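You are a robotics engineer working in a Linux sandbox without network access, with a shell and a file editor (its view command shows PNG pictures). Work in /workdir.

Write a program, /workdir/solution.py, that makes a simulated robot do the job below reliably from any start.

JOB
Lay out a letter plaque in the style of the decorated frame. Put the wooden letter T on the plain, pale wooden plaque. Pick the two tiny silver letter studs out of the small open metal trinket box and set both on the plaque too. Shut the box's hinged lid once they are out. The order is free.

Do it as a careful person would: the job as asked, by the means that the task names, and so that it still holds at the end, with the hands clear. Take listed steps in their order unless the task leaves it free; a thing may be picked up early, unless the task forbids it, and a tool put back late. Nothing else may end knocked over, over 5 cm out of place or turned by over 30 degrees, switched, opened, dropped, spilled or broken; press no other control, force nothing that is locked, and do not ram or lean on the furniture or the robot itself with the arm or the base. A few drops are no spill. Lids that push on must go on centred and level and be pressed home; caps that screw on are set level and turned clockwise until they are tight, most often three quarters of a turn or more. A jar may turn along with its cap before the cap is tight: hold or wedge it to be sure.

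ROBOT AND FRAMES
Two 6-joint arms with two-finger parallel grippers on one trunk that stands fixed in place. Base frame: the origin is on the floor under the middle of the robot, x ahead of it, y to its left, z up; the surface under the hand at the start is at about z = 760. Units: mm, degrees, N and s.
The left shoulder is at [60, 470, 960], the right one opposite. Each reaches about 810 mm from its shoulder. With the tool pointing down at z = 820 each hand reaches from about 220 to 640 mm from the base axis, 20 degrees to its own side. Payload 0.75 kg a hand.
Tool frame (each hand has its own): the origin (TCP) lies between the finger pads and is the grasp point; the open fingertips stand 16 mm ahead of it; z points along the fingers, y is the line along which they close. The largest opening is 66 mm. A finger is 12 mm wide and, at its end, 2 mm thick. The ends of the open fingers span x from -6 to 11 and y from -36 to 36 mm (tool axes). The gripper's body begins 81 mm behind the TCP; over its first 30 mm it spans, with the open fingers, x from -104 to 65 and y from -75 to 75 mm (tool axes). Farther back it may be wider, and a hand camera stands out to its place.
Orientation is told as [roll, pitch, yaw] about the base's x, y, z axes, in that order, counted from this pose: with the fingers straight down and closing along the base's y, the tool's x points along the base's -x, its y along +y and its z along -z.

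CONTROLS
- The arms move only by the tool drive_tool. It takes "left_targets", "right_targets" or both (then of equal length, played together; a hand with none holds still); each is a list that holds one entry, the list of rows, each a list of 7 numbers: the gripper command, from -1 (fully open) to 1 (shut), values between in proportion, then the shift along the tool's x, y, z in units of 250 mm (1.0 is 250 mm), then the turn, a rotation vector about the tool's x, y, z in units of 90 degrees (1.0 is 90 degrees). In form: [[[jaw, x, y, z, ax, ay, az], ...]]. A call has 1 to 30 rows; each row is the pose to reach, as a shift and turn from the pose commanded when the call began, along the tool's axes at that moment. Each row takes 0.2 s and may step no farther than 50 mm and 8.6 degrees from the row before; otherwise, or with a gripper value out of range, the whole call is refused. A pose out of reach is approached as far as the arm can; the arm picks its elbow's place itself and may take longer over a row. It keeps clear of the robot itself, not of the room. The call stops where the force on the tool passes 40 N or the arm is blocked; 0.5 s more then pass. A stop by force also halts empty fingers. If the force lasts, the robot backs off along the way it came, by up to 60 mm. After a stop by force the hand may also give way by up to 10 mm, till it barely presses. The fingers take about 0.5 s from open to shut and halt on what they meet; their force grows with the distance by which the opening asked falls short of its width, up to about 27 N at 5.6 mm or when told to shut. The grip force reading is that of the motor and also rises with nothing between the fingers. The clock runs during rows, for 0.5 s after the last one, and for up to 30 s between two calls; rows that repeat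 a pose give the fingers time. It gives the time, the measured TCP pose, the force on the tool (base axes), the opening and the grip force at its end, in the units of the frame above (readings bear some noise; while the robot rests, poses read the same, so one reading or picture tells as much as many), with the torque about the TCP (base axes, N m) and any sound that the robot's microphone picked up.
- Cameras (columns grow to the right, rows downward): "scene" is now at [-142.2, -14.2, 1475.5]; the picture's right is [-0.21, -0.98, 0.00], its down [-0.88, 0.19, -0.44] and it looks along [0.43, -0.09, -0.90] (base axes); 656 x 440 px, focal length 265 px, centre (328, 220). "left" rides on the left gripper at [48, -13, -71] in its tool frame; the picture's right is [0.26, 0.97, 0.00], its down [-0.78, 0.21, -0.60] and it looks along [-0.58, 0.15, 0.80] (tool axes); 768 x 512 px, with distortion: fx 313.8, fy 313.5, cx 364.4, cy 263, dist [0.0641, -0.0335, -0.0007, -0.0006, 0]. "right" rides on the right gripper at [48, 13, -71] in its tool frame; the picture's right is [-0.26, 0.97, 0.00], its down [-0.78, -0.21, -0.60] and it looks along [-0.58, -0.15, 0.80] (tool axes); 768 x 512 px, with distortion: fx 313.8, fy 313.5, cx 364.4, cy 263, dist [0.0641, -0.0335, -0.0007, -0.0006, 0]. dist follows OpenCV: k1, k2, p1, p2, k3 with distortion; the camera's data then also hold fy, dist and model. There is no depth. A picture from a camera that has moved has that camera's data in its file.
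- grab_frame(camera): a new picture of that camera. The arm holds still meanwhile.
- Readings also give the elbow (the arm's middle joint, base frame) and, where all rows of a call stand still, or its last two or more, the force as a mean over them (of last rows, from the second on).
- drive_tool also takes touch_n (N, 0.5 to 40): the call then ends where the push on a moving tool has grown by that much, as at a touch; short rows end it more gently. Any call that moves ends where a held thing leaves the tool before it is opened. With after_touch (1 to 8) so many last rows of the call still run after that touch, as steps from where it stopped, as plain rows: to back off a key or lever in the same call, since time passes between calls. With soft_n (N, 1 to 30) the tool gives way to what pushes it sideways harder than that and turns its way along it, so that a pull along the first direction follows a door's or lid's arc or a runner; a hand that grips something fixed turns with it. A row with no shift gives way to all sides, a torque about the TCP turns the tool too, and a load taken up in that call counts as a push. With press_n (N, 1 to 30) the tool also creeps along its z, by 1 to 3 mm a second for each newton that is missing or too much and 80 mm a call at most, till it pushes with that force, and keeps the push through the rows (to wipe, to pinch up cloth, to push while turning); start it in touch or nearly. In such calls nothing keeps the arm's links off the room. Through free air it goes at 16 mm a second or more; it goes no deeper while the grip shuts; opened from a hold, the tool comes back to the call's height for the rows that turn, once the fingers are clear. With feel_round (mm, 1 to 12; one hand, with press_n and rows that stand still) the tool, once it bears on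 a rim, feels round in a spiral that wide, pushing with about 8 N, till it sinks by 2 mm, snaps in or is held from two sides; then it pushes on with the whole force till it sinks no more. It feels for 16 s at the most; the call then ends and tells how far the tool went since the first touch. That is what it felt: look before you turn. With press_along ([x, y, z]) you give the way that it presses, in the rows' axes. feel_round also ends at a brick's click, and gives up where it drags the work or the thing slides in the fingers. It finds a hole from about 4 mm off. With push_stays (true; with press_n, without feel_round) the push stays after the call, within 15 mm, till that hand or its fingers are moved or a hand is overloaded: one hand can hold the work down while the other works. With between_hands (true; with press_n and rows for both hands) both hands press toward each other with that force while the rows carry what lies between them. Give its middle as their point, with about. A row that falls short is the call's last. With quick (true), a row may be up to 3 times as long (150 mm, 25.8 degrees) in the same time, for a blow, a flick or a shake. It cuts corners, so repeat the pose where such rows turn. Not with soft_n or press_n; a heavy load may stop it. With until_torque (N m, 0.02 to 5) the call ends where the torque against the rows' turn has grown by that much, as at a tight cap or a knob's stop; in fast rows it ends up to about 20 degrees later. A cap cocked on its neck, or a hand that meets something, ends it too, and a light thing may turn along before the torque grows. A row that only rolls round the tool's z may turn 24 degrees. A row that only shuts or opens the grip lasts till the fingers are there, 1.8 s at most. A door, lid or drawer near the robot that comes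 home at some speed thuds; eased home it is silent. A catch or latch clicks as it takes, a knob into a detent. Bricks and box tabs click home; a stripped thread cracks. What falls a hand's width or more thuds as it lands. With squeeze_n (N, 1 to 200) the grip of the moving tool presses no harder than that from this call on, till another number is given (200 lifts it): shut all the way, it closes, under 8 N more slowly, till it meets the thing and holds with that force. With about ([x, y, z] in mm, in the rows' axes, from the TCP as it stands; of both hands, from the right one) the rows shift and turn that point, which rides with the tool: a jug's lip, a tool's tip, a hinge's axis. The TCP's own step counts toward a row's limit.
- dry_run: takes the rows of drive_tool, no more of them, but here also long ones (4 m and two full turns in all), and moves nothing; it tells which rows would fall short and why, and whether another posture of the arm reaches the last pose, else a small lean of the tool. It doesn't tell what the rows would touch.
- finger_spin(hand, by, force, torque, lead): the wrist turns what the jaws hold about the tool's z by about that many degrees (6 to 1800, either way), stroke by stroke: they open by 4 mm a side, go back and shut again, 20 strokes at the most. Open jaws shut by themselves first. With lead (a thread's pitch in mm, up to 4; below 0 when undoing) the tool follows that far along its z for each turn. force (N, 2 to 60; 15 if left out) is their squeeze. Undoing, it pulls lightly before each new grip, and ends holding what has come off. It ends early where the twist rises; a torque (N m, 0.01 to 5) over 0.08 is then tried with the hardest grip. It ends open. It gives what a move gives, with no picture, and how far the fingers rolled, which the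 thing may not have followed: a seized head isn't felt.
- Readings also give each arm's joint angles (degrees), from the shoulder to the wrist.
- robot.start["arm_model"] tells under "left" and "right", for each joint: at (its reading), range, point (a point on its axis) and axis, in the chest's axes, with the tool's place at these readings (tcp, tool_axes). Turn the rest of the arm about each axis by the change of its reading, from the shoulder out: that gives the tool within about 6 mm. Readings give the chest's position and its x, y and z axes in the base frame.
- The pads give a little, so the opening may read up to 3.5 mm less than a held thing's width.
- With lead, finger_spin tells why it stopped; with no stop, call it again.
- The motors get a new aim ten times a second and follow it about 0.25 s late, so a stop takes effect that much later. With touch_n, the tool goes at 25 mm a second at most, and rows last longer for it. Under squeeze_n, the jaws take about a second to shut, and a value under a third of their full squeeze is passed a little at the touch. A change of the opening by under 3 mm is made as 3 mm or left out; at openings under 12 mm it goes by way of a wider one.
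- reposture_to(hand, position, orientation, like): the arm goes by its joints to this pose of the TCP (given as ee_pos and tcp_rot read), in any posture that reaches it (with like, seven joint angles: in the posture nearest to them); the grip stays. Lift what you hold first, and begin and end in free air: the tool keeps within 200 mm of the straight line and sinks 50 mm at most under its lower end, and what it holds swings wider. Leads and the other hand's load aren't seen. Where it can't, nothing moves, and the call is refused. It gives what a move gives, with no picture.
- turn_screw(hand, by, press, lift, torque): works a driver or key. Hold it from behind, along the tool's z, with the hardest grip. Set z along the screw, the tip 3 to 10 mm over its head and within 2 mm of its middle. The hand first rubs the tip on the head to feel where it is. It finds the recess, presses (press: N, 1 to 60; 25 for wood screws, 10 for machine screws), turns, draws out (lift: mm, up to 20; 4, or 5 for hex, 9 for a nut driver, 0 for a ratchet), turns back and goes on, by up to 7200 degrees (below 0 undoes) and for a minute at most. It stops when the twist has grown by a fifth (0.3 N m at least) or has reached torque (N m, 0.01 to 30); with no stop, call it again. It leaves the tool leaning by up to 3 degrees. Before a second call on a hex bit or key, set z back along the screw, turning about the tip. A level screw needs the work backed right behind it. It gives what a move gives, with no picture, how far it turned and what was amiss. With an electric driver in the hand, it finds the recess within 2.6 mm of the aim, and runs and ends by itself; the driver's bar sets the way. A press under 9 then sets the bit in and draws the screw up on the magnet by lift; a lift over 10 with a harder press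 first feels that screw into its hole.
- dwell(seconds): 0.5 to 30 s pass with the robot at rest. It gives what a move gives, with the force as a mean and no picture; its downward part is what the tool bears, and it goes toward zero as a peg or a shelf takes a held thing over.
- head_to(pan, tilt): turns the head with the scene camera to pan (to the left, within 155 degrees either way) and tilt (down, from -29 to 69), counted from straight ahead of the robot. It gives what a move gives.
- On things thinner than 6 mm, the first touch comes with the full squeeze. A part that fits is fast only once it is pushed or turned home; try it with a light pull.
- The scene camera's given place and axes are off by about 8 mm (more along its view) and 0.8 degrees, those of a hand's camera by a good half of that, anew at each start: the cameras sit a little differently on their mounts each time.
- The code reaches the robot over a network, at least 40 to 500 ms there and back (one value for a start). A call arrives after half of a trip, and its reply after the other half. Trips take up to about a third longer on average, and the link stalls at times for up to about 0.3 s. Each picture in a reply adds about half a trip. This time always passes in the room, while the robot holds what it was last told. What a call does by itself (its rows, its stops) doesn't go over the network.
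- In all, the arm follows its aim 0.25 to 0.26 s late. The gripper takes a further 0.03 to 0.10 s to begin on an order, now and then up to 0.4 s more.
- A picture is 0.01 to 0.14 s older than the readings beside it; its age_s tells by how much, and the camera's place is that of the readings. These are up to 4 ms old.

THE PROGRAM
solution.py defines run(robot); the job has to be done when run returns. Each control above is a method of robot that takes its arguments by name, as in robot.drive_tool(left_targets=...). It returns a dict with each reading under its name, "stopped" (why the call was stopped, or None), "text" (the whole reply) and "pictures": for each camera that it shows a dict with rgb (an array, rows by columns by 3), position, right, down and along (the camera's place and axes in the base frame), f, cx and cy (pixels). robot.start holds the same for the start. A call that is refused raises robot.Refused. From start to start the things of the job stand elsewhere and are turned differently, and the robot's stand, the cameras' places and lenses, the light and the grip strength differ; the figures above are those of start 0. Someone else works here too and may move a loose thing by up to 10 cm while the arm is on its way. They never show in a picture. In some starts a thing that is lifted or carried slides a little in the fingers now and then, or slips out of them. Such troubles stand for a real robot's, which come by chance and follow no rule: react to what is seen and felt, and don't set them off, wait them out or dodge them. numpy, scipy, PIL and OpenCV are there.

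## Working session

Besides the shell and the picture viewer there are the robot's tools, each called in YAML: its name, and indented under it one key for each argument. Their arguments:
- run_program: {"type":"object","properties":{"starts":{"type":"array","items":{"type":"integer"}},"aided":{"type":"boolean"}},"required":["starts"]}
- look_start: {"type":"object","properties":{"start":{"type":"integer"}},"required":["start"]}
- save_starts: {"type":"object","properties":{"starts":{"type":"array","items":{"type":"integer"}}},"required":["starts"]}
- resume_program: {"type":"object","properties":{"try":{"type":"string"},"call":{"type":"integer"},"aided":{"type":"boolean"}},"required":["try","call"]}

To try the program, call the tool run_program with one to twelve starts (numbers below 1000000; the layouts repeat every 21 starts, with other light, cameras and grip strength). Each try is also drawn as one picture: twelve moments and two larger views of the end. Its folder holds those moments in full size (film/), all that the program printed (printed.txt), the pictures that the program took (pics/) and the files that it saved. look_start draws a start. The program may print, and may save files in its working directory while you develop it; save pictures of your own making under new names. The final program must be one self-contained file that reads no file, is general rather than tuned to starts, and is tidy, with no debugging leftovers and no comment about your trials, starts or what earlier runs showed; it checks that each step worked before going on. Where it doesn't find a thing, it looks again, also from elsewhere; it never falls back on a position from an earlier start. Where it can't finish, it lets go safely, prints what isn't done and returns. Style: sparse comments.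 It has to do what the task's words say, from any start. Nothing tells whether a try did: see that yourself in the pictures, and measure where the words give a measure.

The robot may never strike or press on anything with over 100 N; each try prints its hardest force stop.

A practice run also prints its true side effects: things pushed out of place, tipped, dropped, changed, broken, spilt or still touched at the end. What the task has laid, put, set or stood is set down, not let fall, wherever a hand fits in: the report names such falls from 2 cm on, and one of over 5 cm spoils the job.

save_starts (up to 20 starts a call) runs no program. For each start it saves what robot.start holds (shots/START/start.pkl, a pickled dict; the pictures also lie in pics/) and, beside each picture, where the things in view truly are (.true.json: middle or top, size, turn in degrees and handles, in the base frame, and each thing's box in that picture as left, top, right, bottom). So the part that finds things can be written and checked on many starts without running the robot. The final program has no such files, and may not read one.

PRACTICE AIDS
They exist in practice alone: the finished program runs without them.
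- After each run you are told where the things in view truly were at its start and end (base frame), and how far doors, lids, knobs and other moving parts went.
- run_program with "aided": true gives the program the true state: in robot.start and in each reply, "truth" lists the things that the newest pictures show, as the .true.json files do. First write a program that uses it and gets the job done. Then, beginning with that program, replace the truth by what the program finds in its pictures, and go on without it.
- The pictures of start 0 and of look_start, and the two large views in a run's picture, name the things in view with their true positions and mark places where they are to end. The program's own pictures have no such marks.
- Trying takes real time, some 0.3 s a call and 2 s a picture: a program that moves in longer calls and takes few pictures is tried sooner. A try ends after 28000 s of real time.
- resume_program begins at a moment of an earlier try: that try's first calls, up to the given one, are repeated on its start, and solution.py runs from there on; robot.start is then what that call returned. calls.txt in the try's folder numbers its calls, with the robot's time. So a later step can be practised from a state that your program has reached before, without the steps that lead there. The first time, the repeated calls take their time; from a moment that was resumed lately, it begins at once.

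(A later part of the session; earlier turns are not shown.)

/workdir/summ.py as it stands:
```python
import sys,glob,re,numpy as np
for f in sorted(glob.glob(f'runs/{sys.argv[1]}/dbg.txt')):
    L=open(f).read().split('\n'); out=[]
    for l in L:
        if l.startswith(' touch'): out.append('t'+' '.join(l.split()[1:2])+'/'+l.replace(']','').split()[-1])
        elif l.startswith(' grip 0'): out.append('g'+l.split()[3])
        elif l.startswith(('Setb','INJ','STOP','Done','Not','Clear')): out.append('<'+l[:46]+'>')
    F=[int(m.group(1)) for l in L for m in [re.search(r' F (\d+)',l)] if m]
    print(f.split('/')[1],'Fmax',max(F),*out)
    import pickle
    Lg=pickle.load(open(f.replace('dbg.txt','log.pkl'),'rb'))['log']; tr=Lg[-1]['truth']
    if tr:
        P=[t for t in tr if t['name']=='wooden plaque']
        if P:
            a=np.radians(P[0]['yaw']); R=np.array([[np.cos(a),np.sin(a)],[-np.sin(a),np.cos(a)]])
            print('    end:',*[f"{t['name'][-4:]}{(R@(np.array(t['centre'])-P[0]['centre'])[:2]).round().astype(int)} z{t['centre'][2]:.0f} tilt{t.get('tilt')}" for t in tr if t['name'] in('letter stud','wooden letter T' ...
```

run_program:
  starts: [12,7,3,11]
  aided: true

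```text
start 12: the program ran to its end; ended at 378 s after 198 calls; force stops 0; side effects: none; picture: runs/014_start12/film.png
truly, at the start (base frame, mm): wooden letter T middle [491.0, 198.0, 764.0], turned 162.0 degrees; wooden plaque middle [349.0, 147.0, 766.0], turned 99.0 degrees; letter stud middle [436.0, -86.0, 771.0], turned -90.0 degrees; letter stud middle [428.0, -111.0, 771.0], turned -90.0 degrees; trinket box lid middle [459.0, -55.0, 816.0], turned to 105.0 degrees (shut 0.0, open 105.0); chipboard scrap middle [601.0, 289.0, 761.0], turned -105.0 degrees; middle desk drawer middle [431.0, 50.0, 653.0], slid to 0.0 (shut 0.0, open 320.0); trinket box middle [440.0, -100.0, 770.0], turned -90.0 degrees; ink pad middle [590.0, 380.0, 768.0], turned -90.0 degrees; pink craft mat middle [658.0, 50.0, 761.0], turned -103.0 degrees; hole press lever middle [566.0, -360.0, 895.0], turned to -0.0 degrees (shut 0.0, open 30.0); chipboard scrap middle [666.0, 303.0, 761.0], turned -40.0 degrees; chipboard scrap middle [540.0, -151.0, 761.0], turned -65.0 degrees; chipboard scrap middle [532.0, -280.0, 761.0], turned -20.0 degrees; sequin pot lid middle [693.0, 2.0, 778.0], turned -90.0 degrees; rubber stamp middle [550.0, 490.0, 774.0], turned -90.0 degrees
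truly, at the end (base frame, mm): wooden letter T middle [347.0, 143.0, 776.0], turned 98.0 degrees; wooden plaque middle [350.0, 143.0, 766.0], turned 98.0 degrees; letter stud middle [359.0, 111.0, 774.0], turned -73.0 degrees; trinket box lid middle [446.0, -102.0, 783.0], turned to -0.0 degrees (shut 0.0, open 105.0); hole press lever middle [566.0, -360.0, 895.0], turned to -0.0 degrees (shut 0.0, open 30.0); embosser crank middle [543.0, -640.0, 872.0], turned to 0.0 degrees (shut 0.0, open 720.0); rubber stamp middle [550.0, 490.0, 774.0], turned -90.0 degrees; hole press pin middle [615.0, -360.0, 830.0], slid to -0.0 (shut 0.0, open 22.0); chipboard scrap middle [532.0, -280.0, 761.0], turned -20.0 degrees; ink pad middle [590.0, 380.0, 768.0], turned -90.0 degrees; right desk drawer middle [431.0, -500.0, 653.0], slid to 0.0 (shut 0.0, open 320.0); hole press middle [602.0, -360.0, 810.0], turned -90.0 degrees; rubber stamp middle [605.0, 490.0, 774.0], turned -85.0 degrees; trinket box middle [446.0, -102.0, 770.0], turned -89.0 degrees; embosser bed middle [625.0, -578.0, 798.0], slid to 0.0 (shut 0.0, open 120.0); chipboard scrap middle [601.0, 289.0, 761.0], turned -105.0 degrees
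truly, parts that move: trinket box lid turns from 0 (shut) to 105 (open) degrees: 105 at the start, -0 to 105 on the way, -0 at the end; middle desk drawer slides from 0 (shut) to 320 (open) mm: 0 at the start, 0 to 0 on the way, 0 at the end; hole press lever turns from 0 (shut) to 30 (open) degrees: -0 at the start, -0 to -0 on the way, -0 at the end; hole press pin slides from 0 (shut) to 22 (open) mm: -0 at the start, -0 to -0 on the way, -0 at the end; left desk drawer slides from 0 (shut) to 320 (open) mm: 0 at the start, 0 to 0 on the way, 0 at the end; right desk drawer slides from 0 (shut) to 320 (open) mm: 0 at the start, 0 to 0 on the way, 0 at the end; embosser bed slides from 0 (shut) to 120 (open) mm: 0 at the start, 0 to 0 on the way, 0 at the end; roller yoke slides from 0 (shut) to 3 (open) mm: -0 at the start, -0 to -0 on the way, -0 at the end
INJECTED left 5 [406.  160.1 800.4]
Setback: it slipped out of the fingers
INJECTED right T [356.9 133.8 796.1]
Setback: it slipped out of the fingers
Setback: the grasp missed
Done.

start 7: the program ran to its end; ended at 449 s after 258 calls; force stops 0; side effects: none; picture: runs/014_start7/film.png
truly, at the start (base frame, mm): wooden letter T middle [307.0, 165.0, 764.0], turned 141.0 degrees; wooden plaque middle [384.0, 27.0, 766.0], turned 109.0 degrees; letter stud middle [386.0, -86.0, 771.0], turned -90.0 degrees; letter stud middle [378.0, -111.0, 771.0], turned -90.0 degrees; trinket box lid middle [409.0, -55.0, 816.0], turned to 105.0 degrees (shut 0.0, open 105.0); trinket box middle [390.0, -100.0, 770.0], turned -90.0 degrees; hole press lever middle [516.0, -360.0, 895.0], turned to -0.0 degrees (shut 0.0, open 30.0); chipboard scrap middle [482.0, -280.0, 761.0], turned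 -20.0 degrees; chipboard scrap middle [490.0, -151.0, 761.0], turned -65.0 degrees; hole press pin middle [565.0, -360.0, 830.0], slid to -0.0 (shut 0.0, open 22.0); self-adhesive rose middle [570.0, -230.0, 766.0], turned -16.0 degrees; waxed backing card middle [580.0, -208.0, 760.0], turned -98.0 degrees; self-adhesive rose middle [590.0, -185.0, 766.0], turned -53.0 degrees; hole press middle [552.0, -360.0, 810.0], turned -90.0 degrees; chipboard scrap middle [551.0, 289.0, 761.0], turned -105.0 degrees; chipboard scrap middle [681.0, -264.0, 761.0], turned -130.0 degrees
truly, at the end (base frame, mm): wooden letter T middle [386.0, 20.0, 776.0], turned 110.0 degrees; wooden plaque middle [387.0, 23.0, 766.0], turned 109.0 degrees; trinket box lid middle [396.0, -100.0, 783.0], turned to -0.0 degrees (shut 0.0, open 105.0); hole press lever middle [516.0, -360.0, 895.0], turned to -0.0 degrees (shut 0.0, open 30.0); hole press pin middle [565.0, -360.0, 830.0], slid to -0.0 (shut 0.0, open 22.0); rubber stamp middle [500.0, 490.0, 774.0], turned -90.0 degrees; embosser crank middle [493.0, -640.0, 872.0], turned to 0.0 degrees (shut 0.0, open 720.0); chipboard scrap middle [482.0, -280.0, 761.0], turned -20.0 degrees; ink pad middle [540.0, 380.0, 768.0], turned -90.0 degrees; hole press middle [552.0, -360.0, 810.0], turned -90.0 degrees; rubber stamp middle [555.0, 490.0, 774.0], turned -85.0 degrees; embosser bed middle [575.0, -578.0, 798.0], slid to 0.0 (shut 0.0, open 120.0); chipboard scrap middle [551.0, 289.0, 761.0], turned -105.0 degrees; embosser roller middle [575.0, -640.0, 820.0], turned to -0.0 degrees (shut 0.0, open 360.0); self-adhesive rose middle [570.0, -230.0, 766.0], turned -16.0 degrees; chipboard scrap middle [490.0, -151.0, 761.0], turned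 -65.0 degrees
truly, parts that move: trinket box lid turns from 0 (shut) to 105 (open) degrees: 105 at the start, -0 to 105 on the way, -0 at the end; hole press lever turns from 0 (shut) to 30 (open) degrees: -0 at the start, -0 to -0 on the way, -0 at the end; hole press pin slides from 0 (shut) to 22 (open) mm: -0 at the start, -0 to -0 on the way, -0 at the end; embosser bed slides from 0 (shut) to 120 (open) mm: 0 at the start, 0 to 0 on the way, 0 at the end; roller yoke slides from 0 (shut) to 3 (open) mm: -0 at the start, -0 to -0 on the way, -0 at the end; embosser roller turns from 0 (shut) to 360 (open) degrees: -0 at the start, -0 to -0 on the way, -0 at the end; embosser crank turns from 0 (shut) to 720 (open) degrees: 0 at the start, 0 to 0 on the way, 0 at the end; pencil box lid turns from 0 (shut) to 100 (open) degrees: -0 at the start, -0 to -0 on the way, -0 at the end
INJECTED left 18 [329.7  82.5 793. ]
Setback: it slipped out of the fingers
INJECTED right -3 [330.5  -3.2 795.4]
Setback: it slipped out of the fingers
INJECTED right box [ 334.1 -129.4  799.1]
Setback: it slipped out of the fingers
Done.

start 3: the program ran to its end; ended at 875 s after 417 calls; force stops 0; side effects: none; picture: runs/014_start3/film.png
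truly, at the start (base frame, mm): wooden letter T middle [359.0, 224.0, 764.0], turned 130.0 degrees; wooden plaque middle [339.0, 87.0, 766.0], turned 53.0 degrees; letter stud middle [436.0, -36.0, 771.0], turned -90.0 degrees; letter stud middle [428.0, -61.0, 771.0], turned -90.0 degrees; trinket box lid middle [459.0, -5.0, 816.0], turned to 105.0 degrees (shut 0.0, open 105.0); trinket box middle [440.0, -50.0, 770.0], turned -90.0 degrees; hole press lever middle [566.0, -310.0, 895.0], turned to -0.0 degrees (shut 0.0, open 30.0); chipboard scrap middle [540.0, -101.0, 761.0], turned -65.0 degrees; chipboard scrap middle [532.0, -230.0, 761.0], turned -20.0 degrees; self-adhesive rose middle [620.0, -180.0, 766.0], turned -16.0 degrees; hole press pin middle [615.0, -310.0, 830.0], slid to -0.0 (shut 0.0, open 22.0); waxed backing card middle [630.0, -158.0, 760.0], turned -98.0 degrees; self-adhesive rose middle [640.0, -135.0, 766.0], turned -53.0 degrees; chipboard scrap middle [601.0, 339.0, 761.0], turned -105.0 degrees; hole press middle [602.0, -310.0, 810.0], turned -90.0 degrees; ink pad middle [590.0, 430.0, 768.0], turned -90.0 degrees
truly, at the end (base frame, mm): wooden letter T middle [362.0, 161.0, 771.0], turned 71.0 degrees; wooden plaque middle [338.0, 88.0, 766.0], turned 52.0 degrees; trinket box lid middle [450.0, -49.0, 783.0], turned to -0.0 degrees (shut 0.0, open 105.0); hole press lever middle [566.0, -310.0, 895.0], turned to -0.0 degrees (shut 0.0, open 30.0); embosser crank middle [543.0, -590.0, 872.0], turned to 0.0 degrees (shut 0.0, open 720.0); ink pad middle [590.0, 430.0, 768.0], turned -90.0 degrees; rubber stamp middle [550.0, 540.0, 774.0], turned -90.0 degrees; hole press pin middle [615.0, -310.0, 830.0], slid to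 -0.0 (shut 0.0, open 22.0); right desk drawer middle [431.0, -450.0, 653.0], slid to 0.0 (shut 0.0, open 320.0); chipboard scrap middle [532.0, -230.0, 761.0], turned -20.0 degrees; embosser bed middle [625.0, -528.0, 798.0], slid to 0.0 (shut 0.0, open 120.0); chipboard scrap middle [601.0, 339.0, 761.0], turned -105.0 degrees; hole press middle [602.0, -310.0, 810.0], turned -90.0 degrees; embosser roller middle [625.0, -590.0, 820.0], turned to -0.0 degrees (shut 0.0, open 360.0); rubber stamp middle [605.0, 540.0, 774.0], turned -85.0 degrees; embossing press middle [625.0, -590.0, 811.0], turned -90.0 degrees
truly, parts that move: trinket box lid turns from 0 (shut) to 105 (open) degrees: 105 at the start, -0 to 105 on the way, -0 at the end; hole press lever turns from 0 (shut) to 30 (open) degrees: -0 at the start, -0 to -0 on the way, -0 at the end; hole press pin slides from 0 (shut) to 22 (open) mm: -0 at the start, -0 to -0 on the way, -0 at the end; embosser crank turns from 0 (shut) to 720 (open) degrees: 0 at the start, 0 to 0 on the way, 0 at the end; right desk drawer slides from 0 (shut) to 320 (open) mm: 0 at the start, 0 to 0 on the way, 0 at the end; embosser bed slides from 0 (shut) to 120 (open) mm: 0 at the start, 0 to 0 on the way, 0 at the end; embosser roller turns from 0 (shut) to 360 (open) degrees: -0 at the start, -0 to -0 on the way, -0 at the end; middle desk drawer slides from 0 (shut) to 320 (open) mm: 0 at the start, 0 to 0 on the way, 0 at the end
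INJECTED left -8 [354.6 152.8 791.8]
Setback: it slipped out of the fingers
Setback: the letter T was not found
Setback: the letter T was not found
Setback: the letter T was not found
Setback: the letter T was not found
Setback: the letter T was not found
INJECTED right 8 [273.   64.8 800.4]
Setback: it slipped out of the fingers
INJECTED right rim [420.3 -57.2 797.8]
Setback: it slipped out of the fingers
Setback: the letter T was not found
Setback: the letter T was not found
Setback: the letter T was not found
Setback: the letter T is not where it was
Setback: the letter T is not where it was
Setback: the letter T was not found
Not done: the letter T is not on the plaque

start 11: the program ran to its end; ended at 721 s after 336 calls; force stops 0; side effects: none; picture: runs/014_start11/film.png
truly, at the start (base frame, mm): wooden letter T middle [373.0, 117.0, 764.0], turned -113.0 degrees; wooden plaque middle [461.0, -33.0, 766.0], turned -3.0 degrees; letter stud middle [486.0, -186.0, 771.0], turned -90.0 degrees; letter stud middle [478.0, -211.0, 771.0], turned -90.0 degrees; trinket box lid middle [509.0, -155.0, 816.0], turned to 105.0 degrees (shut 0.0, open 105.0); trinket box middle [490.0, -200.0, 770.0], turned -90.0 degrees; hole press lever middle [616.0, -460.0, 895.0], turned to -0.0 degrees (shut 0.0, open 30.0); chipboard scrap middle [590.0, -251.0, 761.0], turned -65.0 degrees; chipboard scrap middle [582.0, -380.0, 761.0], turned -20.0 degrees; hole press pin middle [665.0, -460.0, 830.0], slid to -0.0 (shut 0.0, open 22.0); self-adhesive rose middle [670.0, -330.0, 766.0], turned -16.0 degrees; waxed backing card middle [680.0, -308.0, 760.0], turned -98.0 degrees; self-adhesive rose middle [690.0, -285.0, 766.0], turned -53.0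 degrees; hole press middle [652.0, -460.0, 810.0], turned -90.0 degrees; middle desk drawer middle [481.0, -50.0, 653.0], slid to 0.0 (shut 0.0, open 320.0); chipboard scrap middle [651.0, 189.0, 761.0], turned -105.0 degrees
truly, at the end (base frame, mm): wooden letter T middle [442.0, -31.0, 776.0], turned -177.0 degrees; wooden plaque middle [456.0, -32.0, 766.0], turned -2.0 degrees; letter stud middle [475.0, -28.0, 774.0], turned -116.0 degrees; letter stud middle [409.0, -22.0, 774.0], turned -133.0 degrees; trinket box lid middle [501.0, -200.0, 783.0], turned to -0.0 degrees (shut 0.0, open 105.0); hole press lever middle [616.0, -460.0, 895.0], turned to -0.0 degrees (shut 0.0, open 30.0); trinket box middle [501.0, -200.0, 770.0], turned -88.0 degrees; chipboard scrap middle [582.0, -380.0, 761.0], turned -20.0 degrees; rubber stamp middle [600.0, 390.0, 774.0], turned -90.0 degrees; hole press pin middle [665.0, -460.0, 830.0], slid to -0.0 (shut 0.0, open 22.0); chipboard scrap middle [590.0, -251.0, 761.0], turned -65.0 degrees; left desk drawer middle [482.0, 500.0, 653.0], slid to 0.0 (shut 0.0, open 320.0); hole press middle [652.0, -460.0, 810.0], turned -90.0 degrees; rubber stamp middle [655.0, 390.0, 774.0], turned -85.0 degrees; right desk drawer middle [481.0, -600.0, 653.0], slid to 0.0 (shut 0.0, open 320.0); ink pad middle [640.0, 280.0, 768.0], turned -90.0 degrees
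truly, parts that move: trinket box lid turns from 0 (shut) to 105 (open) degrees: 105 at the start, -0 to 105 on the way, -0 at the end; hole press lever turns from 0 (shut) to 30 (open) degrees: -0 at the start, -0 to -0 on the way, -0 at the end; hole press pin slides from 0 (shut) to 22 (open) mm: -0 at the start, -0 to -0 on the way, -0 at the end; middle desk drawer slides from 0 (shut) to 320 (open) mm: 0 at the start, 0 to 0 on the way, 0 at the end; left desk drawer slides from 0 (shut) to 320 (open) mm: 0 at the start, 0 to 0 on the way, 0 at the end; right desk drawer slides from 0 (shut) to 320 (open) mm: 0 at the start, 0 to 0 on the way, 0 at the end
Setback: the letter T is not where it was
INJECTED left 40 [448.9  53.2 793.7]
Setback: it slipped out of the fingers
INJECTED right T [448.3 -31.5 791.9]
Setback: it slipped out of the fingers
INJECTED right box [ 460.3 -216.6  798.6]
Setback: it slipped out of the fingers
Setback: the grasp missed
Setback: a stud was not found
Done.
```

```bash
cd /workdir && python summ.py '014_*'
```

```text
014_start11 Fmax 31 <Setback: the letter T is not where it was> t0.1/1.9 g15.0 <INJECTED left 40 [448.9  53.2 793.7]> <Setback: it slipped out of the fingers> t-0.5/1.8 g14.7 t1.8/3.8 t0.2/0.2 g11.7 <INJECTED right T [448.3 -31.5 791.9]> <Setback: it slipped out of the fingers> t-0.6/-0.6 g11.7 <INJECTED right box [ 460.3 -216.6  798.6]> <Setback: it slipped out of the fingers> t-7.9/-7.4 g15.0 <Setback: the grasp missed> t1.6/2.1 g11.7 t0.7/1.7 <Setback: a stud was not found> t2.4/2.9 g11.4 t1.4/1.6 g0.0 t1.6/1.6 <Done.>
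    end: er T[-14   1] z776 tilt0 stud[19  5] z774 tilt0 stud[-47   8] z774 tilt0
014_start12 Fmax 34 t-1.1/-0.1 g15.0 <INJECTED left 5 [406.  160.1 800.4]> <Setback: it slipped out of the fingers> t0.5/0.5 g15.0 t0.5/0.5 t0.2/0.2 g11.8 <INJECTED right T [356.9 133.8 796.1]> <Setback: it slipped out of the fingers> t-0.3/-0.3 g11.8 t0.7/2.8 t4.9/7.5 g0.0 <Setback: the grasp missed> g0.0 t-0.0/-0. <Done.>
    end: er T[0 3] z776 tilt0 stud[21 -5] z774 tilt180 stud[-33  -4] z774 tilt0
014_start3 Fmax 32 t-1.9/-1.4 g14.8 <INJECTED left -8 [354.6 152.8 791.8]> <Setback: it slipped out of the fingers> <Setback: the letter T was not found> <Setback: the letter T was not found> <Setback: the letter T was not found> <Setback: the letter T was not found> <Setback: the letter T was not found> t-0.0/0.3 g11.4 <INJECTED right 8 [273.   64.8 800.4]> <Setback: it slipped out of the fingers> t-0.2/-0.2 g11.8 <INJECTED right rim [420.3 -57.2 797.8]> <Setback: it slipped out of the fingers> t1.7/1.9 g11.4 t2.2/2.9 t1.0/1.1 g11.8 t0.9/1.9 g0.0 t-0.4/-0.4 <Setback: the letter T was not found> <Setback: the letter T was not found> <Setback: the letter T was not found> <Setback: the letter T is not where it was> <Setback: the letter T is not where it was> <Setback: the letter T was not found> <Not done: the letter T is not on the plaque>
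    end: er T[72 26] z771 tilt24 stud[-13 -22] z774 tilt180 stud[-30   2] z774 tilt0
014_start7 Fmax 30 t-0.9/-0.6 g14.9 <INJECTED left 18 [329.7  82.5 793. ]> <Setback: it slipped out of the fingers> t1.5/1.5 g14.9 t3.1/3.1 t-0.6/-0.6 g11.7 <INJECTED right -3 [330.5  -3.2 795.4]> <Setback: it slipped out of the fingers> t-0.0/-0. g11.7 <INJECTED right box [ 334.1 -129.4  799.1]> <Setback: it slipped out of the fingers> t0.9/0.9 g11.5 t2.2/3.4 t1.4/1.5 g11.5 t2.3/4. g0.0 t-0.7/-0.7 <Done.>
    end: er T[-3  2] z776 tilt0 stud[37  3] z774 tilt0 stud[ 41 -23] z774 tilt0
```

```bash
cd /workdir && ls && cat mk.sh && wc -l src/*.py && cat src/a_geom.py src/b_vision.py
```

```text
__pycache__
a1.py
a10.py
a11.py
a12.py
a13.py
a14.py
a15.py
a16.py
a17.py
a18.py
a19.py
a2.py
a20.py
a20d.py
a21.py
a22.py
a23.py
a24.py
a3.py
a4.py
a5.py
a6.py
a7.py
a8.py
a9.py
crop.py
dev
mk.sh
moved.py
off.py
patches.pkl
pics
runs
sheet.py
shots
show.py
solution.py
src
src_v10
start0
studs.pkl
summ.py
tab.py
v
#!/bin/bash
# ./mk.sh [extra dev files]: builds solution.py
cd /workdir; python - "$@" <<'P'
import sys
parts=['src/a_geom.py','src/b_vision.py','src/c_arm.py','src/d_job.py']+sys.argv[1:]
open('solution.py','w').write('\n\n\n'.join(open(p).read().strip('\n') for p in parts)+'\n')
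P
python -m py_compile solution.py
   83 src/a_geom.py
  280 src/b_vision.py
  268 src/c_arm.py
  354 src/d_job.py
  985 total
"""Lay out the letter plaque: the T and both studs onto the plaque, then shut the trinket box.

The arms' readings are off by several degrees, so every step is steered by the hand's own
camera, which is first located from the fingertips and levelled from the plaque's outline.
"""
import itertools

import cv2
import numpy as np
from scipy.ndimage import map_coordinates
from scipy.spatial.transform import Rotation

UP = np.array([0., 0., 1.])
DOWN = np.diag([-1., 1., -1.])
TABLE = 760.
PLAQUE_TOP = TABLE + 12
BOX_FLOOR = TABLE + 9
HINGE_OUT, HINGE_Z, LID_OPEN = 36.8, TABLE + 21, 105.
STUD_RADIUS, STUD_HEIGHT = 6.5, 3.
PINCH = np.array([2.5, 0., 16.2])  # middle of the fingertips, tool frame
FULL_OPENING = 66.
STEADY = np.diag([.01, .01, .1]) ** 2  # the doubt about a camera that a fit is not to move
CARRY, ABOVE_ALL, HIGH = TABLE + 37, TABLE + 125, TABLE + 195


class Failed(Exception):
    pass


def turn(vector):
    return Rotation.from_rotvec(vector, degrees=True).as_matrix()


def rotvec(R):
    return Rotation.from_matrix(R).as_rotvec(degrees=True)


def unit(v):
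    return v / (np.linalg.norm(v, axis=-1, keepdims=True) + 1e-12)


def wrap(angle, period=360):
    return (angle + period / 2) % period - period / 2


def heading(yaw):
    return np.array([np.cos(np.radians(yaw)), np.sin(np.radians(yaw)), 0.])


def bearing(v):
    return np.degrees(np.arctan2(v[1], v[0]))


def at_height(p, z):
    return np.array([p[0], p[1], z], float)


def gap(a, b):
    return np.hypot(a[0] - b[0], a[1] - b[1])


def attitude(yaw, lean=(0., 0., 0.)):
    """Fingers down and the camera looking towards yaw, then leant by a level rotation vector."""
    return turn(lean) @ turn(UP * yaw) @ DOWN


def yaw_and_lean(R):
    axis = np.cross(-UP, R[:, 2])
    lean = unit(axis) * np.degrees(np.arctan2(np.linalg.norm(axis), -R[2, 2]))
    return bearing(-turn(-lean) @ R[:, 0]), lean


def solve(misfit, x, mean, prior, scale, rounds=4):
    """Gauss-Newton with Cauchy weights on the misfits; prior is an information matrix."""
    for _ in range(rounds):
        r = misfit(x)
        J = np.stack([(misfit(x + d) - r) / .01 for d in .01 * np.eye(len(x))], 1)
        w = 1 / (1 + (r / scale) ** 2)
        info = J.T @ (J * w[:, None]) + prior
        x = x - np.linalg.solve(info, J.T @ (w * r) + prior @ (x - mean))
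    return x, misfit(x), info


# ---------------------------------------------------------------- seeing

class Shape:
    """A flat outline, counter-clockwise. A pose is (x, y, yaw, height of what it lies on)."""

    def __init__(self, name, corners, height, period, channel, step):
        self.name, self.corners = name, np.array(corners, float)
        self.height, self.period, self.channel = height, period, channel
        self.radius = np.linalg.norm(self.corners, axis=1).max()
        points, along = [], []
        for a, b in zip(self.corners, np.roll(self.corners, -1, 0)):
            length = np.linalg.norm(b - a)
            for t in np.linspace(1.8, length - 1.8, round(length / step)):
                points.append([*(a + unit(b - a) * t), 0.])
                along.append([*unit(b - a), 0.])
        self.points, self.along = np.array(points), np.array(along)
        self.out = np.cross(self.along, UP)

    def image(self, view, base):
        """Colour sets a thing off from the desk; on the plaque only its shading does."""
        return getattr(view, self.channel) if base == TABLE else view.light

    def outline(self, pose):
        R = turn(UP * pose[2]).T
        return self.points @ R + at_height(pose, pose[3] + self.height), self.along @ R, self.out @ R

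    def inside(self, pose, point):
        """How far a point lies inside the outline; negative outside."""
        local = turn(UP * -pose[2]) @ at_height(np.subtract(point[:2], pose[:2]), 0)
        return cv2.pointPolygonTest(self.corners.astype(np.float32), (float(local[0]), float(local[1])), True)


PLAQUE = Shape('the plaque', [(60, 42.5), (-60, 42.5), (-60, -42.5), (60, -42.5)], 12., 180, 'pale', 4.)
LETTER = Shape('the letter T', [(35, -25), (35, 25), (20, 25), (20, 8), (-35, 8), (-35, -8), (20, -8), (20, -25)],
               8., 360, 'pale', 2.5)
BOX = Shape('the box', [38 * heading(a)[:2] for a in np.arange(22.5, 360, 45)], 20., 45, 'drab', 2.5)


def lid_outline(box, angle=LID_OPEN):
    """The open lid's edge; the box's yaw points to its hinge."""
    n = heading(box[2])
    cos, sin = heading(angle)[:2]
    R = np.stack([n * cos - UP * sin, np.cross(UP, n), n * sin + UP * cos])
    hinge = at_height(box, HINGE_Z) + HINGE_OUT * n
    return hinge + (1.05 * BOX.points - [42, 0, 2.7]) @ R, BOX.along @ R, BOX.out @ R


class View:
    def __init__(self, picture):
        self.rgb = np.asarray(picture['rgb'], np.float32)
        axes = np.stack([picture['right'], picture['down'], picture['along']], 1)
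        self.pose = np.array(picture['position'], float), Rotation.from_matrix(axes).as_matrix()
        self.focal = np.array([picture['f'], picture.get('fy', picture['f'])])
        self.centre = np.array([picture['cx'], picture['cy']])
        self.dist = np.zeros(5) if picture.get('dist') is None else picture['dist']
        r, g, b = cv2.split(cv2.GaussianBlur(self.rgb, (0, 0), .7) + 4)
        # Colour ratios hardly change in shadow; the desk is a strong orange.
        self.pale = (g + .7 * b) / r
        self.drab = ((g + b) / 2 - r) / (r + 60) * 1.5
        self.dark = -r / 255
        self.light = 1.5 * np.log(r + g + b + 20)
        self.free = np.zeros(r.shape, np.float32)
        self.free[4:-4, 4:-4] = 1

    def project(self, X, pose=None):
        p, R = pose or self.pose
        q = (X - p) @ R
        z = np.maximum(q[..., 2], 1.)
        x, y = q[..., 0] / z, q[..., 1] / z
        r2 = np.minimum(x * x + y * y, 2.6)
        k1, k2, p1, p2, k3 = self.dist
        k = 1 + r2 * (k1 + r2 * (k2 + r2 * k3))
        bent = [x * k + 2 * p1 * x * y + p2 * (r2 + 2 * x * x), y * k + p1 * (r2 + 2 * y * y) + 2 * p2 * x * y]
        return np.stack(bent, -1) * self.focal + self.centre

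    @staticmethod
    def sample(image, uv):
        return map_coordinates(image, [uv[..., 1], uv[..., 0]], order=1)

    def hide(self, X, pose=None):
        hull = cv2.convexHull(np.clip(self.project(X, pose), -9999, 9999).astype(np.int32))
        cv2.fillConvexPoly(self.free, hull, 0)
        cv2.polylines(self.free, [hull], True, 0, 7)

    def from_above(self, image, centre, z, half, res):
        """The level plane z as seen from above: columns run along x, rows along y."""
        g = np.arange(-round(half / res), round(half / res) + 1) * res
        X = np.stack(np.broadcast_arrays(centre[0] + g[None, :], centre[1] + g[:, None], z), -1)
        u, v = cv2.split(self.project(X).astype(np.float32))
        return cv2.remap(image, u, v, cv2.INTER_LINEAR), cv2.remap(self.free, u, v, cv2.INTER_LINEAR) > .99, g

    def edges(self, image, outline, reach, pose=None, least=.05):
        """For each outline point, the nearby place where the image drops outwards."""
        X, along, out = outline
        u = self.project(X, pose)
        t = unit(self.project(X + .5 * along, pose) - u)
        n = t[:, ::-1] * [1, -1]
        n *= np.sign(((self.project(X + .5 * out, pose) - u) * n).sum(1))[:, None]
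        s = np.arange(-reach - 1, reach + 1.01, .5)
        uv = u[:, None] + n[:, None] * s[None, :, None]
        value = sum(self.sample(image, uv + k * t[:, None]) for k in (-1.5, 0, 1.5)) / 3
        free = self.sample(self.free, uv) > .99
        drop = (value[:, :-4] - value[:, 4:]) * (free[:, :-4] & free[:, 4:])
        k = (drop * (1 - .3 * (s[2:-2] / reach) ** 2)).argmax(1)
        i, j = np.arange(len(u)), np.clip(k, 1, drop.shape[1] - 2)
        a, b, c = drop[i, j - 1], drop[i, j], drop[i, j + 1]
        offset = s[2:-2][j] + .5 * np.clip(.5 * (a - c) / np.minimum(a - 2 * b + c, -1e-9), -1, 1)
        seen = free[:, len(s) // 2 - 3] & free[:, len(s) // 2 + 3]
        return u + n * offset[:, None], n, seen & (b > least) & (j == k), seen


def finger_outline():
    """The silhouette of the open fingertips, tool frame."""
    X, along, out = [], [], []
    for s in (-1, 1):
        front, back = (np.array([x, s * (FULL_OPENING / 2 + .3), PINCH[2]]) for x in (7.5, -2.4))
        for origin, step, span, outward in (
                (back, front - back, (.15, .85), (0, 0, 1)),
                (front + [0, 2 * s, 0], np.array([.24, .335 * s, -1]), (2, 24), (1, s, 0)),
                (back, np.array([-.33, .09 * s, -1]), (2, 34), (-1, 0, 0))):
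            for t in np.linspace(*span, 13):
                X.append(origin + t * step)
                along.append(unit(step))
                out.append(outward)
    return np.array(X), np.array(along), np.array(out, float)


def fit_mount(view, mount):
    """The camera's true place on the hand, and the share of the fingers' outline that agrees."""
    outline = finger_outline()
    prior = np.diag(np.array([6, 6, 6, .3, .3, .3]) ** -2.)

    def pose(x):
        return mount[0] + x[:3], turn(x[3:]) @ mount[1]

    fits = []
    for slide in (0, -7, 7, -14, 14):
        x = np.r_[slide * mount[1][:, 2], 0, 0, 0]
        for reach in (24, 16, 10, 6, 3, 3):
            e, n, ok, _ = view.edges(view.dark, outline, reach, pose(x))
            x, r, _ = solve(lambda x: ((view.project(outline[0][ok], pose(x)) - e[ok]) * n[ok]).sum(1),
                            x, 0, prior, max(.5, reach / 5))
        fits.append((pose(x), (abs(r) < 1).sum() / len(ok)))
        if fits[-1][1] > .92:
            break
    return max(fits, key=lambda fit: fit[1])


def hide_fingers(view, mount, opening):
    for s in (-1, 1):
        def cut(z, xs, ys):
            return [(x, s * (opening / 2 + y), z) for x in xs for y in ys]

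        tip, middle = cut(PINCH[2], (-2.4, 7.5), (0, 2.3)), cut(-18, (-14, 15.8), (3, 14))
        root = cut(-45, (-23, 23), (5, 26))
        for part in (tip + middle, middle + root, cut(-28, (-17, 18), (4, 24)) + root + cut(-45, (-20, 20), (50,))):
            view.hide(np.array(part, float), mount)


def candidates(view, shape, centre, half, base, count, res=2.):
    """The poses within half of centre at which the picture's gradients best follow the outline."""
    image, free, g = view.from_above(shape.image(view, base), centre, base + shape.height, half + shape.radius, res)
    free = cv2.erode(free.astype(np.uint8), np.ones((3, 3)))
    slopes = [cv2.Sobel(image, cv2.CV_32F, i, 1 - i, scale=.125) * free for i in (1, 0)]
    slopes = [cv2.GaussianBlur(s / (np.hypot(*slopes) + .03), (0, 0), 1.2) for s in slopes]
    r = int(shape.radius / res) + 2
    yaws = np.arange(0, shape.period, 7.5)
    scores = np.zeros((len(yaws), *image.shape), np.float32)
    for score, yaw in zip(scores, yaws):
        X, _, out = shape.outline((0, 0, yaw, 0))
        for k, slope in enumerate(slopes):
            kernel = np.zeros((2 * r + 1, 2 * r + 1), np.float32)
            np.add.at(kernel, tuple(np.round(X[:, 1::-1] / res).astype(int).T + r), -out[:, k] / len(X))
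            score += cv2.filter2D(slope, -1, kernel, borderType=cv2.BORDER_CONSTANT)
    scores *= np.hypot(g[:, None], g[None, :]) < half
    found = []
    for _ in range(count):
        k, i, j = np.unravel_index(scores.argmax(), scores.shape)
        found.append(np.array([centre[0] + g[j], centre[1] + g[i], yaws[k], base]))
        scores[abs(wrap(yaws - yaws[k], shape.period)) < 25, max(i - 5, 0):i + 6, max(j - 5, 0):j + 6] = 0
    return found


class Fit:
    """An outline fitted to a picture, together with the camera's tilt about pivot and its height."""

    def __init__(self, view, shape, guess, pivot, doubt, reaches=(16, 10, 6, 4, 3), spread=50.):
        def camera(x):
            R = turn([x[3], x[4], 0.])
            return pivot + UP * x[5] + R @ (view.pose[0] - pivot), R @ view.pose[1]

        def outline(x):
            return shape.outline((*x[:3], guess[3]))

        blur = 1.8 ** 2  # px^2 a point; the errors along one side are not independent
        prior = np.eye(6) / spread ** 2 * blur
        prior[3:, 3:] = np.linalg.inv(doubt) * blur
        x = mean = np.r_[guess[:3], 0, 0, 0]
        for reach in reaches:
            e, n, ok, seen = view.edges(shape.image(view, guess[3]), outline(x), reach, camera(x))
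            x, r, info = solve(lambda x: ((view.project(outline(x)[0][ok], camera(x)) - e[ok]) * n[ok]).sum(1),
                               x, mean, prior, max(.7, reach / 4))
        cov = np.linalg.inv(info) * blur
        self.pose, self.camera = np.r_[x[:3], guess[3]], camera(x)
        self.correction, self.doubt = x[3:], cov[3:, 3:]
        self.seen = seen.mean()
        self.match = (abs(r) < 1.2).sum() / max(seen.sum(), 1)
        self.score = self.match * self.seen ** .5
        self.plausible = x[3:] @ np.linalg.solve(doubt, x[3:]) < 30
        self.firm = self.plausible and self.seen > .3 and np.diag(np.linalg.inv(info[:3, :3])).max() * blur < 2


def locate(view, shape, near, half, pivot, doubt):
    """The fit of a shape that still lies at the pose near, else the best within half of it, or None."""
    fit = Fit(view, shape, near, pivot, doubt, spread=4.)
    if fit.plausible and fit.match > .8 and fit.seen > .2 and gap(fit.pose, near) < 12:
        return fit
    fits = [fit] + [Fit(view, shape, guess, pivot, doubt) for guess in candidates(view, shape, near, half, near[3], 4)]
    return max((f for f in fits if f.firm and f.match > .65), key=lambda f: f.score, default=None)


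def find_lid(view, box):
    """The box's pose with its yaw towards the hinge, or None if no open lid shows."""
    def agreement(pose, angle):
        outline = lid_outline(pose, angle)
        e, _, ok, _ = view.edges(view.dark, outline, 4, least=.08)
        return (ok * (1 - (np.linalg.norm(e - view.project(outline[0]), axis=1) / 6) ** 2)).mean()

    poses = [box + [0, 0, k, 0] for k in range(0, 360, 45)]
    scores = [max(agreement(pose, angle) for angle in range(75, 112, 2)) for pose in poses]
    return poses[np.argmax(scores)] if max(scores) > .48 else None


def pinkness(rgb, free, res):
    """How much pinker a stud-sized disc is than what lies round it; on the box's mottled floor only hue tells."""
    k = np.arange(-round(11 / res), round(11 / res) + 1) * res
    radius, angle = np.hypot(k[:, None], k[None, :]), np.degrees(np.arctan2(k[:, None], k[None, :]))

    def hue(region):
        kernel = (region / region.sum()).astype(np.float32)
        share = cv2.filter2D(free, -1, kernel)
        red, green, blue = cv2.split(abs(cv2.filter2D(rgb * free[..., None], -1, kernel)) / (share[..., None] + 1e-3) + 2)
        return (red + blue) / (2 * green), share

    disc, round_it = radius < STUD_RADIUS - .3, (radius > STUD_RADIUS + .8) & (radius < 10.5)
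    whole, share = hue(disc)
    whole_step, steps = whole - hue(round_it)[0], []
    for a in range(0, 360, 60):
        sector = abs(wrap(angle - a)) <= 45
        inner, outer = hue(disc & sector & (radius > 3)), hue(round_it & sector)
        steps.append(np.where((inner[1] > .3) & (outer[1] > .3), inner[0] - outer[0], whole_step))
    return (np.mean(steps, 0) + np.sort(steps, 0)[1]) / 2 * (share > .6)


def roundness(rgb, free, res):
    """The share of a stud-sized circle along which the picture brightens straight outwards."""
    light = cv2.GaussianBlur(np.log(rgb[..., 1] + 8), (0, 0), .75 / res)
    dx, dy = (cv2.Sobel(light, cv2.CV_32F, i, 1 - i, scale=.125 / res) for i in (1, 0))
    slope, agree, seen = np.hypot(dx, dy) + 1e-6, 0., 0.
    for a in range(0, 360, 10):
        out = heading(a)[:2]
        rise = dx * out[0] + dy * out[1]
        vote = np.dstack([np.clip(rise / .1, 0, 1) * (rise / slope) ** 16 * free, free])
        vote = np.max([np.roll(vote, -np.round(out[::-1] * r / res).astype(int), (0, 1)) for r in (5.5, 6, 6.5, 7)], 0)
        agree, seen = agree + vote[..., 0], seen + vote[..., 1]
    return agree / np.maximum(seen, 28)


def find_studs(view, centre, half, base, expected=False, res=.5):
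    """The studs that lie at that height within half of centre, the clearest first."""
    rgb, free, g = view.from_above(view.rgb, centre, base + STUD_HEIGHT - .5, half + 12, res)
    measure, least = (pinkness, .075) if base == BOX_FLOOR else (roundness, .6)
    score = cv2.GaussianBlur(measure(rgb, free.astype(np.float32), res), (0, 0), .5 / res)
    score *= np.hypot(g[:, None], g[None, :]) < half
    found = []
    while score.max() > least * (.75 if expected else 1):
        i, j = np.unravel_index(score.argmax(), score.shape)
        found.append(np.array([centre[0] + g[j], centre[1] + g[i], base]))
        score[np.hypot(g[:, None] - g[i], g[None, :] - g[j]) < 11] = 0
    return found
```

```bash
cd /workdir && cat src/c_arm.py
```

```text
# ---------------------------------------------------------------- moving

class Chain:
    """An arm's kinematics in the frame of its readings."""
    JOINTS = [0, 1, 3, 4, 5, 6]

    def __init__(self, start, side):
        model = start['arm_model'][side]
        chest, origin = np.array(start['chest axes']), np.array(start['chest position'])
        self.rest = np.array(model['at'])[self.JOINTS]
        self.points = np.array(model['point'])[self.JOINTS] @ chest + origin
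        self.axes = unit(np.array(model['axis'])[self.JOINTS] @ chest)
        self.tcp = model['tcp'] @ chest + origin
        self.tool = Rotation.from_matrix((model['tool_axes'] @ chest).T).as_matrix()

    def forward(self, q):
        R, t, axes, points = np.eye(3), np.zeros(3), [], []
        for axis, point, D in zip(self.axes, self.points, turn(self.axes * (q - self.rest)[:, None])):
            axes.append(R @ axis)
            points.append(R @ point + t)
            R, t = R @ D, t + R @ (point - D @ point)
        p = R @ self.tcp + t
        return p, R @ self.tool, np.c_[np.radians(np.cross(axes, p - points)), axes].T

    def inverse(self, p, R, q):
        for _ in range(40):
            at, axes, J = self.forward(q)
            error = np.r_[p - at, rotvec(R @ axes.T)]
            if abs(error).max() < .01:
                return q
            step = np.linalg.solve(J.T @ J + 1e-3 * np.eye(6), J.T @ error)
            q = q + step * min(1, 10 / abs(step).max())
        raise Failed('a pose is out of reach')


def clearance(pose, opening, points, load=0.):
    """The least distance from the points to the fingers, a held thing of that radius, the camera and the body."""
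    x, y, z = ((points - pose[0]) @ attitude(*pose[1:])).T
    up, y = -z, abs(y)
    parts = ((abs(x + .045 * up) - 5 - .285 * up, y - opening / 2 - 2.3 - .36 * up, -up),
             (np.hypot(x, y) - load, abs(up - 4) - 4),
             (abs(x - 50) - 28, y - 42, 68 - up),
             (abs(x + 22) - 85, y - 75, 97 - up))
    return min((np.linalg.norm(np.maximum(d, 0), axis=0) + np.minimum(np.max(d, 0), 0)).min() for d in parts)


def raised(pose, height):
    return pose[0] + UP * height, *pose[1:]


class Arm:
    """Poses are those of the fingertips, as (tip, yaw, lean), corrected by what the camera saw."""
    TRAIL = np.array([.15, 1.2, .35, .1, .15, .15])  # degrees by which friction holds each joint back
    AT_REST = np.array([0, .6, 0, 0, 0, 0])
    REACH, WRIST = 566., 216.  # with a straighter elbow, friction reads as a large force

    def __init__(self, robot, side):
        self.robot, self.side, self.reply = robot, side, robot.start
        self.chain = Chain(robot.start, side)
        self.shoulder = self.chain.points[1]
        self.trail = self.AT_REST
        self.grip = FULL_OPENING
        self.load = None  # the hull of what is held, tool frame
        self.tilt, self.shift = np.eye(3), np.zeros(3)
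        self.doubt = np.diag([5., 5., 6.]) ** 2
        self.calibrated = self.parked = False
        (p, R), (eye, axes) = self.reading(), View(robot.start['pictures'][side]).pose
        self.mount = R.T @ (eye - p), R.T @ axes
        self.view = self.last_held = None

    def reading(self):
        R = Rotation.from_euler('xyz', self.reply[self.side + '_tcp_rot'], degrees=True).as_matrix()
        return np.array(self.reply[self.side + '_ee_pos']), R @ DOWN

    def joints(self):
        return self.chain.inverse(*self.reading(), np.array(self.reply[self.side + '_joint angles'])[Chain.JOINTS])

    def tool(self):
        p, R = self.reading()
        return p + self.shift, self.tilt @ R

    @property
    def pose(self):
        p, R = self.tool()
        return p + R @ PINCH, *yaw_and_lean(R)

    @property
    def tip(self):
        return self.pose[0]

    @property
    def opening(self):
        return self.reply[self.side + '_grip_width']

    def outward(self, point):
        return bearing(point[:2] - self.shoulder[:2])

    def twist(self, tip, yaw):
        """The last joint's share of a yaw."""
        return wrap(yaw - self.outward(tip))

    def reaches(self, pose):
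        wrist = pose[0] - self.shift - self.WRIST * self.tilt.T @ attitude(*pose[1:])[:, 2]
        return np.linalg.norm(wrist - self.shoulder) < self.REACH

    def first_in_reach(self, point, pose_for):
        axis = np.cross(heading(self.outward(point)), UP)
        for angle in range(0, 37, 2):
            pose = pose_for(axis * angle)
            if self.reaches(pose) or np.linalg.norm(pose[2]) > 35:
                break
        return pose

    def stance(self, tip, yaw, lean=0.):
        """That pose, leant outwards no more than reaching it takes."""
        return self.first_in_reach(tip, lambda more: (tip, yaw, lean + more))

    def vantage(self, point, z, yaw):
        """A pose at height z from which the point shows above the fingertips."""
        def pose_for(lean):
            R = attitude(yaw, lean)
            eye, ray = R @ (self.mount[0] - PINCH), R @ self.mount[1] @ [0, -.3, 1]
            return point - eye - ray * (point[2] - z - eye[2]) / ray[2], yaw, lean

        return self.first_in_reach(point, pose_for)

    def between(self, a, b, t):
        tip = a[0] + t * (b[0] - a[0])
        twist = (1 - t) * self.twist(*a[:2]) + t * self.twist(*b[:2])
        return tip, self.outward(tip) + twist, (1 - t) * a[2] + t * b[2]

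    def drive(self, rows):
        rows = [[1 - 2 * self.grip / FULL_OPENING, *map(float, row)] for row in rows]
        self.reply = self.robot.drive_tool(**{self.side + '_targets': [rows]})
        return self.reply['stopped']

        if opening != self.grip:
            self.grip, self.load = opening, None
            self.drive(np.zeros((4, 6)))

    def grasp(self, least, most, hull):
        self.set_grip(0)
        if not least < self.opening < most:
            raise Failed('the grasp missed')
        self.load, self.last_held = PINCH + hull, self.tip

    def follow(self, path):
        """Runs through the poses, one a row, leading each joint by its friction. Tells of a stop."""
        start, q, trail = self.pose, self.joints(), self.trail
        aims = [q + self.TRAIL * trail]
        for tip, yaw, lean in path:
            R = attitude(yaw, lean)
            q, before = self.chain.inverse(tip - R @ PINCH - self.shift, self.tilt.T @ R, q), q
            trail = np.clip(trail + (q - before) / .1, -1, 1)
            aims.append(q + self.TRAIL * trail)
        poses = [self.chain.forward(aim)[:2] for aim in aims + aims[-1:]]
        self.parked = False
        for i in range(0, len(poses) - 1, 30):
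            p0, R0 = poses[i]
            rows = [np.r_[(p - p0) @ R0 / 250, rotvec(R0.T @ R) / 90] for p, R in poses[i + 1:i + 31]]
            stop = self.drive(rows)
            if stop:
                break
        self.trail = self.AT_REST if stop else trail
        travel = np.linalg.norm(self.tip - start[0]) + abs(wrap(self.pose[1] - start[1]))
        self.doubt = self.doubt + np.diag([1., 1., 3.]) * travel / 200
        if self.load is not None:
            if stop:
                self.drive(np.zeros((4, 6)))
            self.last_held = self.tip
            if self.opening < 7:
                self.load = None
                raise Failed('it slipped out of the fingers')
        return stop

    def line(self, pose, pace):
        here = self.pose
        swing = abs(self.twist(*pose[:2]) - self.twist(*here[:2])) + abs(self.outward(pose[0]) - self.outward(here[0]))
        rows = max(np.linalg.norm(pose[0] - here[0]) / pace, (swing + np.linalg.norm(pose[2] - here[2])) / 3.5)
        t = np.linspace(0, 1, int(rows) + 3)[1:]
        return [self.between(here, pose, s) for s in t * t * (3 - 2 * t)]

    def go(self, pose, pace=12., within=9.):
        for _ in range(3):
            stop = self.follow(self.line(pose, pace))
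            if stop:
                pace /= 2
            elif np.linalg.norm(self.tip - pose[0]) < within:
                return
        if stop:
            raise Failed('the hand was blocked')

    def lift(self, z):
        tip, yaw, lean = self.pose
        if tip[2] < z - 6:
            self.go(self.stance(at_height(tip, z), yaw, lean))

    def hop(self, pose):
        """Goes there over the top of the open lid."""
        z = max(ABOVE_ALL, self.tip[2], pose[0][2])
        self.lift(z)
        if pose[0][2] < z - 12:
            self.go(self.stance(at_height(pose[0], z), *pose[1:]), 20., 20.)
        self.go(pose, 20.)

    def touch(self, pose):
        """Lowers the tip to the pose in short steps until it stalls; tells how far above the pose."""
        owed, corner = 0., 5 * np.sin(np.radians(np.linalg.norm(pose[2])))
        for _ in range(30):
            tip = self.tip
            above = tip[2] - corner - pose[0][2]
            step = np.clip(.4 * above, 2.5, 9)
            self.follow(self.line((at_height(pose[0] if above > 3 and not owed else tip, tip[2] - step), *pose[1:]), 5.))
            sunk = tip[2] - self.tip[2]
            owed = owed + step - sunk if sunk < .5 * step else 0.
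            if above < -16 or sunk < .8 and owed > (3.5 if above < 3 else 8):
                if pose[0][2] + above < TABLE + 5:
                    self.ease(owed)
                return above - sunk
        raise Failed('the hand did not come down')

    def ease(self, push):
        """Takes the push off the desk, on which a closing finger would jam."""
        here = self.pose
        self.follow(self.line(raised(here, max(push - 1.5, 2)), 5.))
        if self.tip[2] > here[0][2] + 1.2:
            self.follow(self.line(raised(here, .5), 5.))

    def park(self):
        if not self.parked:
            self.lift(ABOVE_ALL)
            tip, yaw, _ = self.pose
            self.go(self.stance(at_height(tip, max(tip[2], 990)), yaw), 20., 20.)
            self.go((np.array([300., np.sign(self.shoulder[1]) * 420, 1005.]), 0., np.zeros(3)), 20., 20.)
            self.parked = True

    def let_go(self):
        """Sets down what is still held and raises the open hand."""
        if self.load is not None:
            tip, yaw, lean = self.pose
            self.touch(self.stance(at_height(tip, PLAQUE_TOP), yaw, lean))
        if self.grip == 0:
            self.set_grip(self.opening + 9)
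        self.lift(ABOVE_ALL)
        self.set_grip(FULL_OPENING)

    def picture(self):
        return View(self.robot.grab_frame(camera=self.side)['pictures'][self.side])

    def look(self):
        self.view = view = self.picture()
        hide_fingers(view, self.mount, self.opening)
        if self.load is not None:
            view.hide(self.load, self.mount)
        p, R = self.tool()
        view.pose = p + R @ self.mount[0], R @ self.mount[1]
        return view

    def see(self, shape, near, half):
        """Where the shape lies, or None. Its outline also corrects the hand's tilt and height."""
        fit = locate(self.look(), shape, near, half, self.tool()[0], self.doubt)
        if fit:
            self.view.pose = fit.camera
            self.tilt = turn([*fit.correction[:2], 0.]) @ self.tilt
            self.shift[2] += fit.correction[2]
            self.doubt = fit.doubt
            return fit.pose
```

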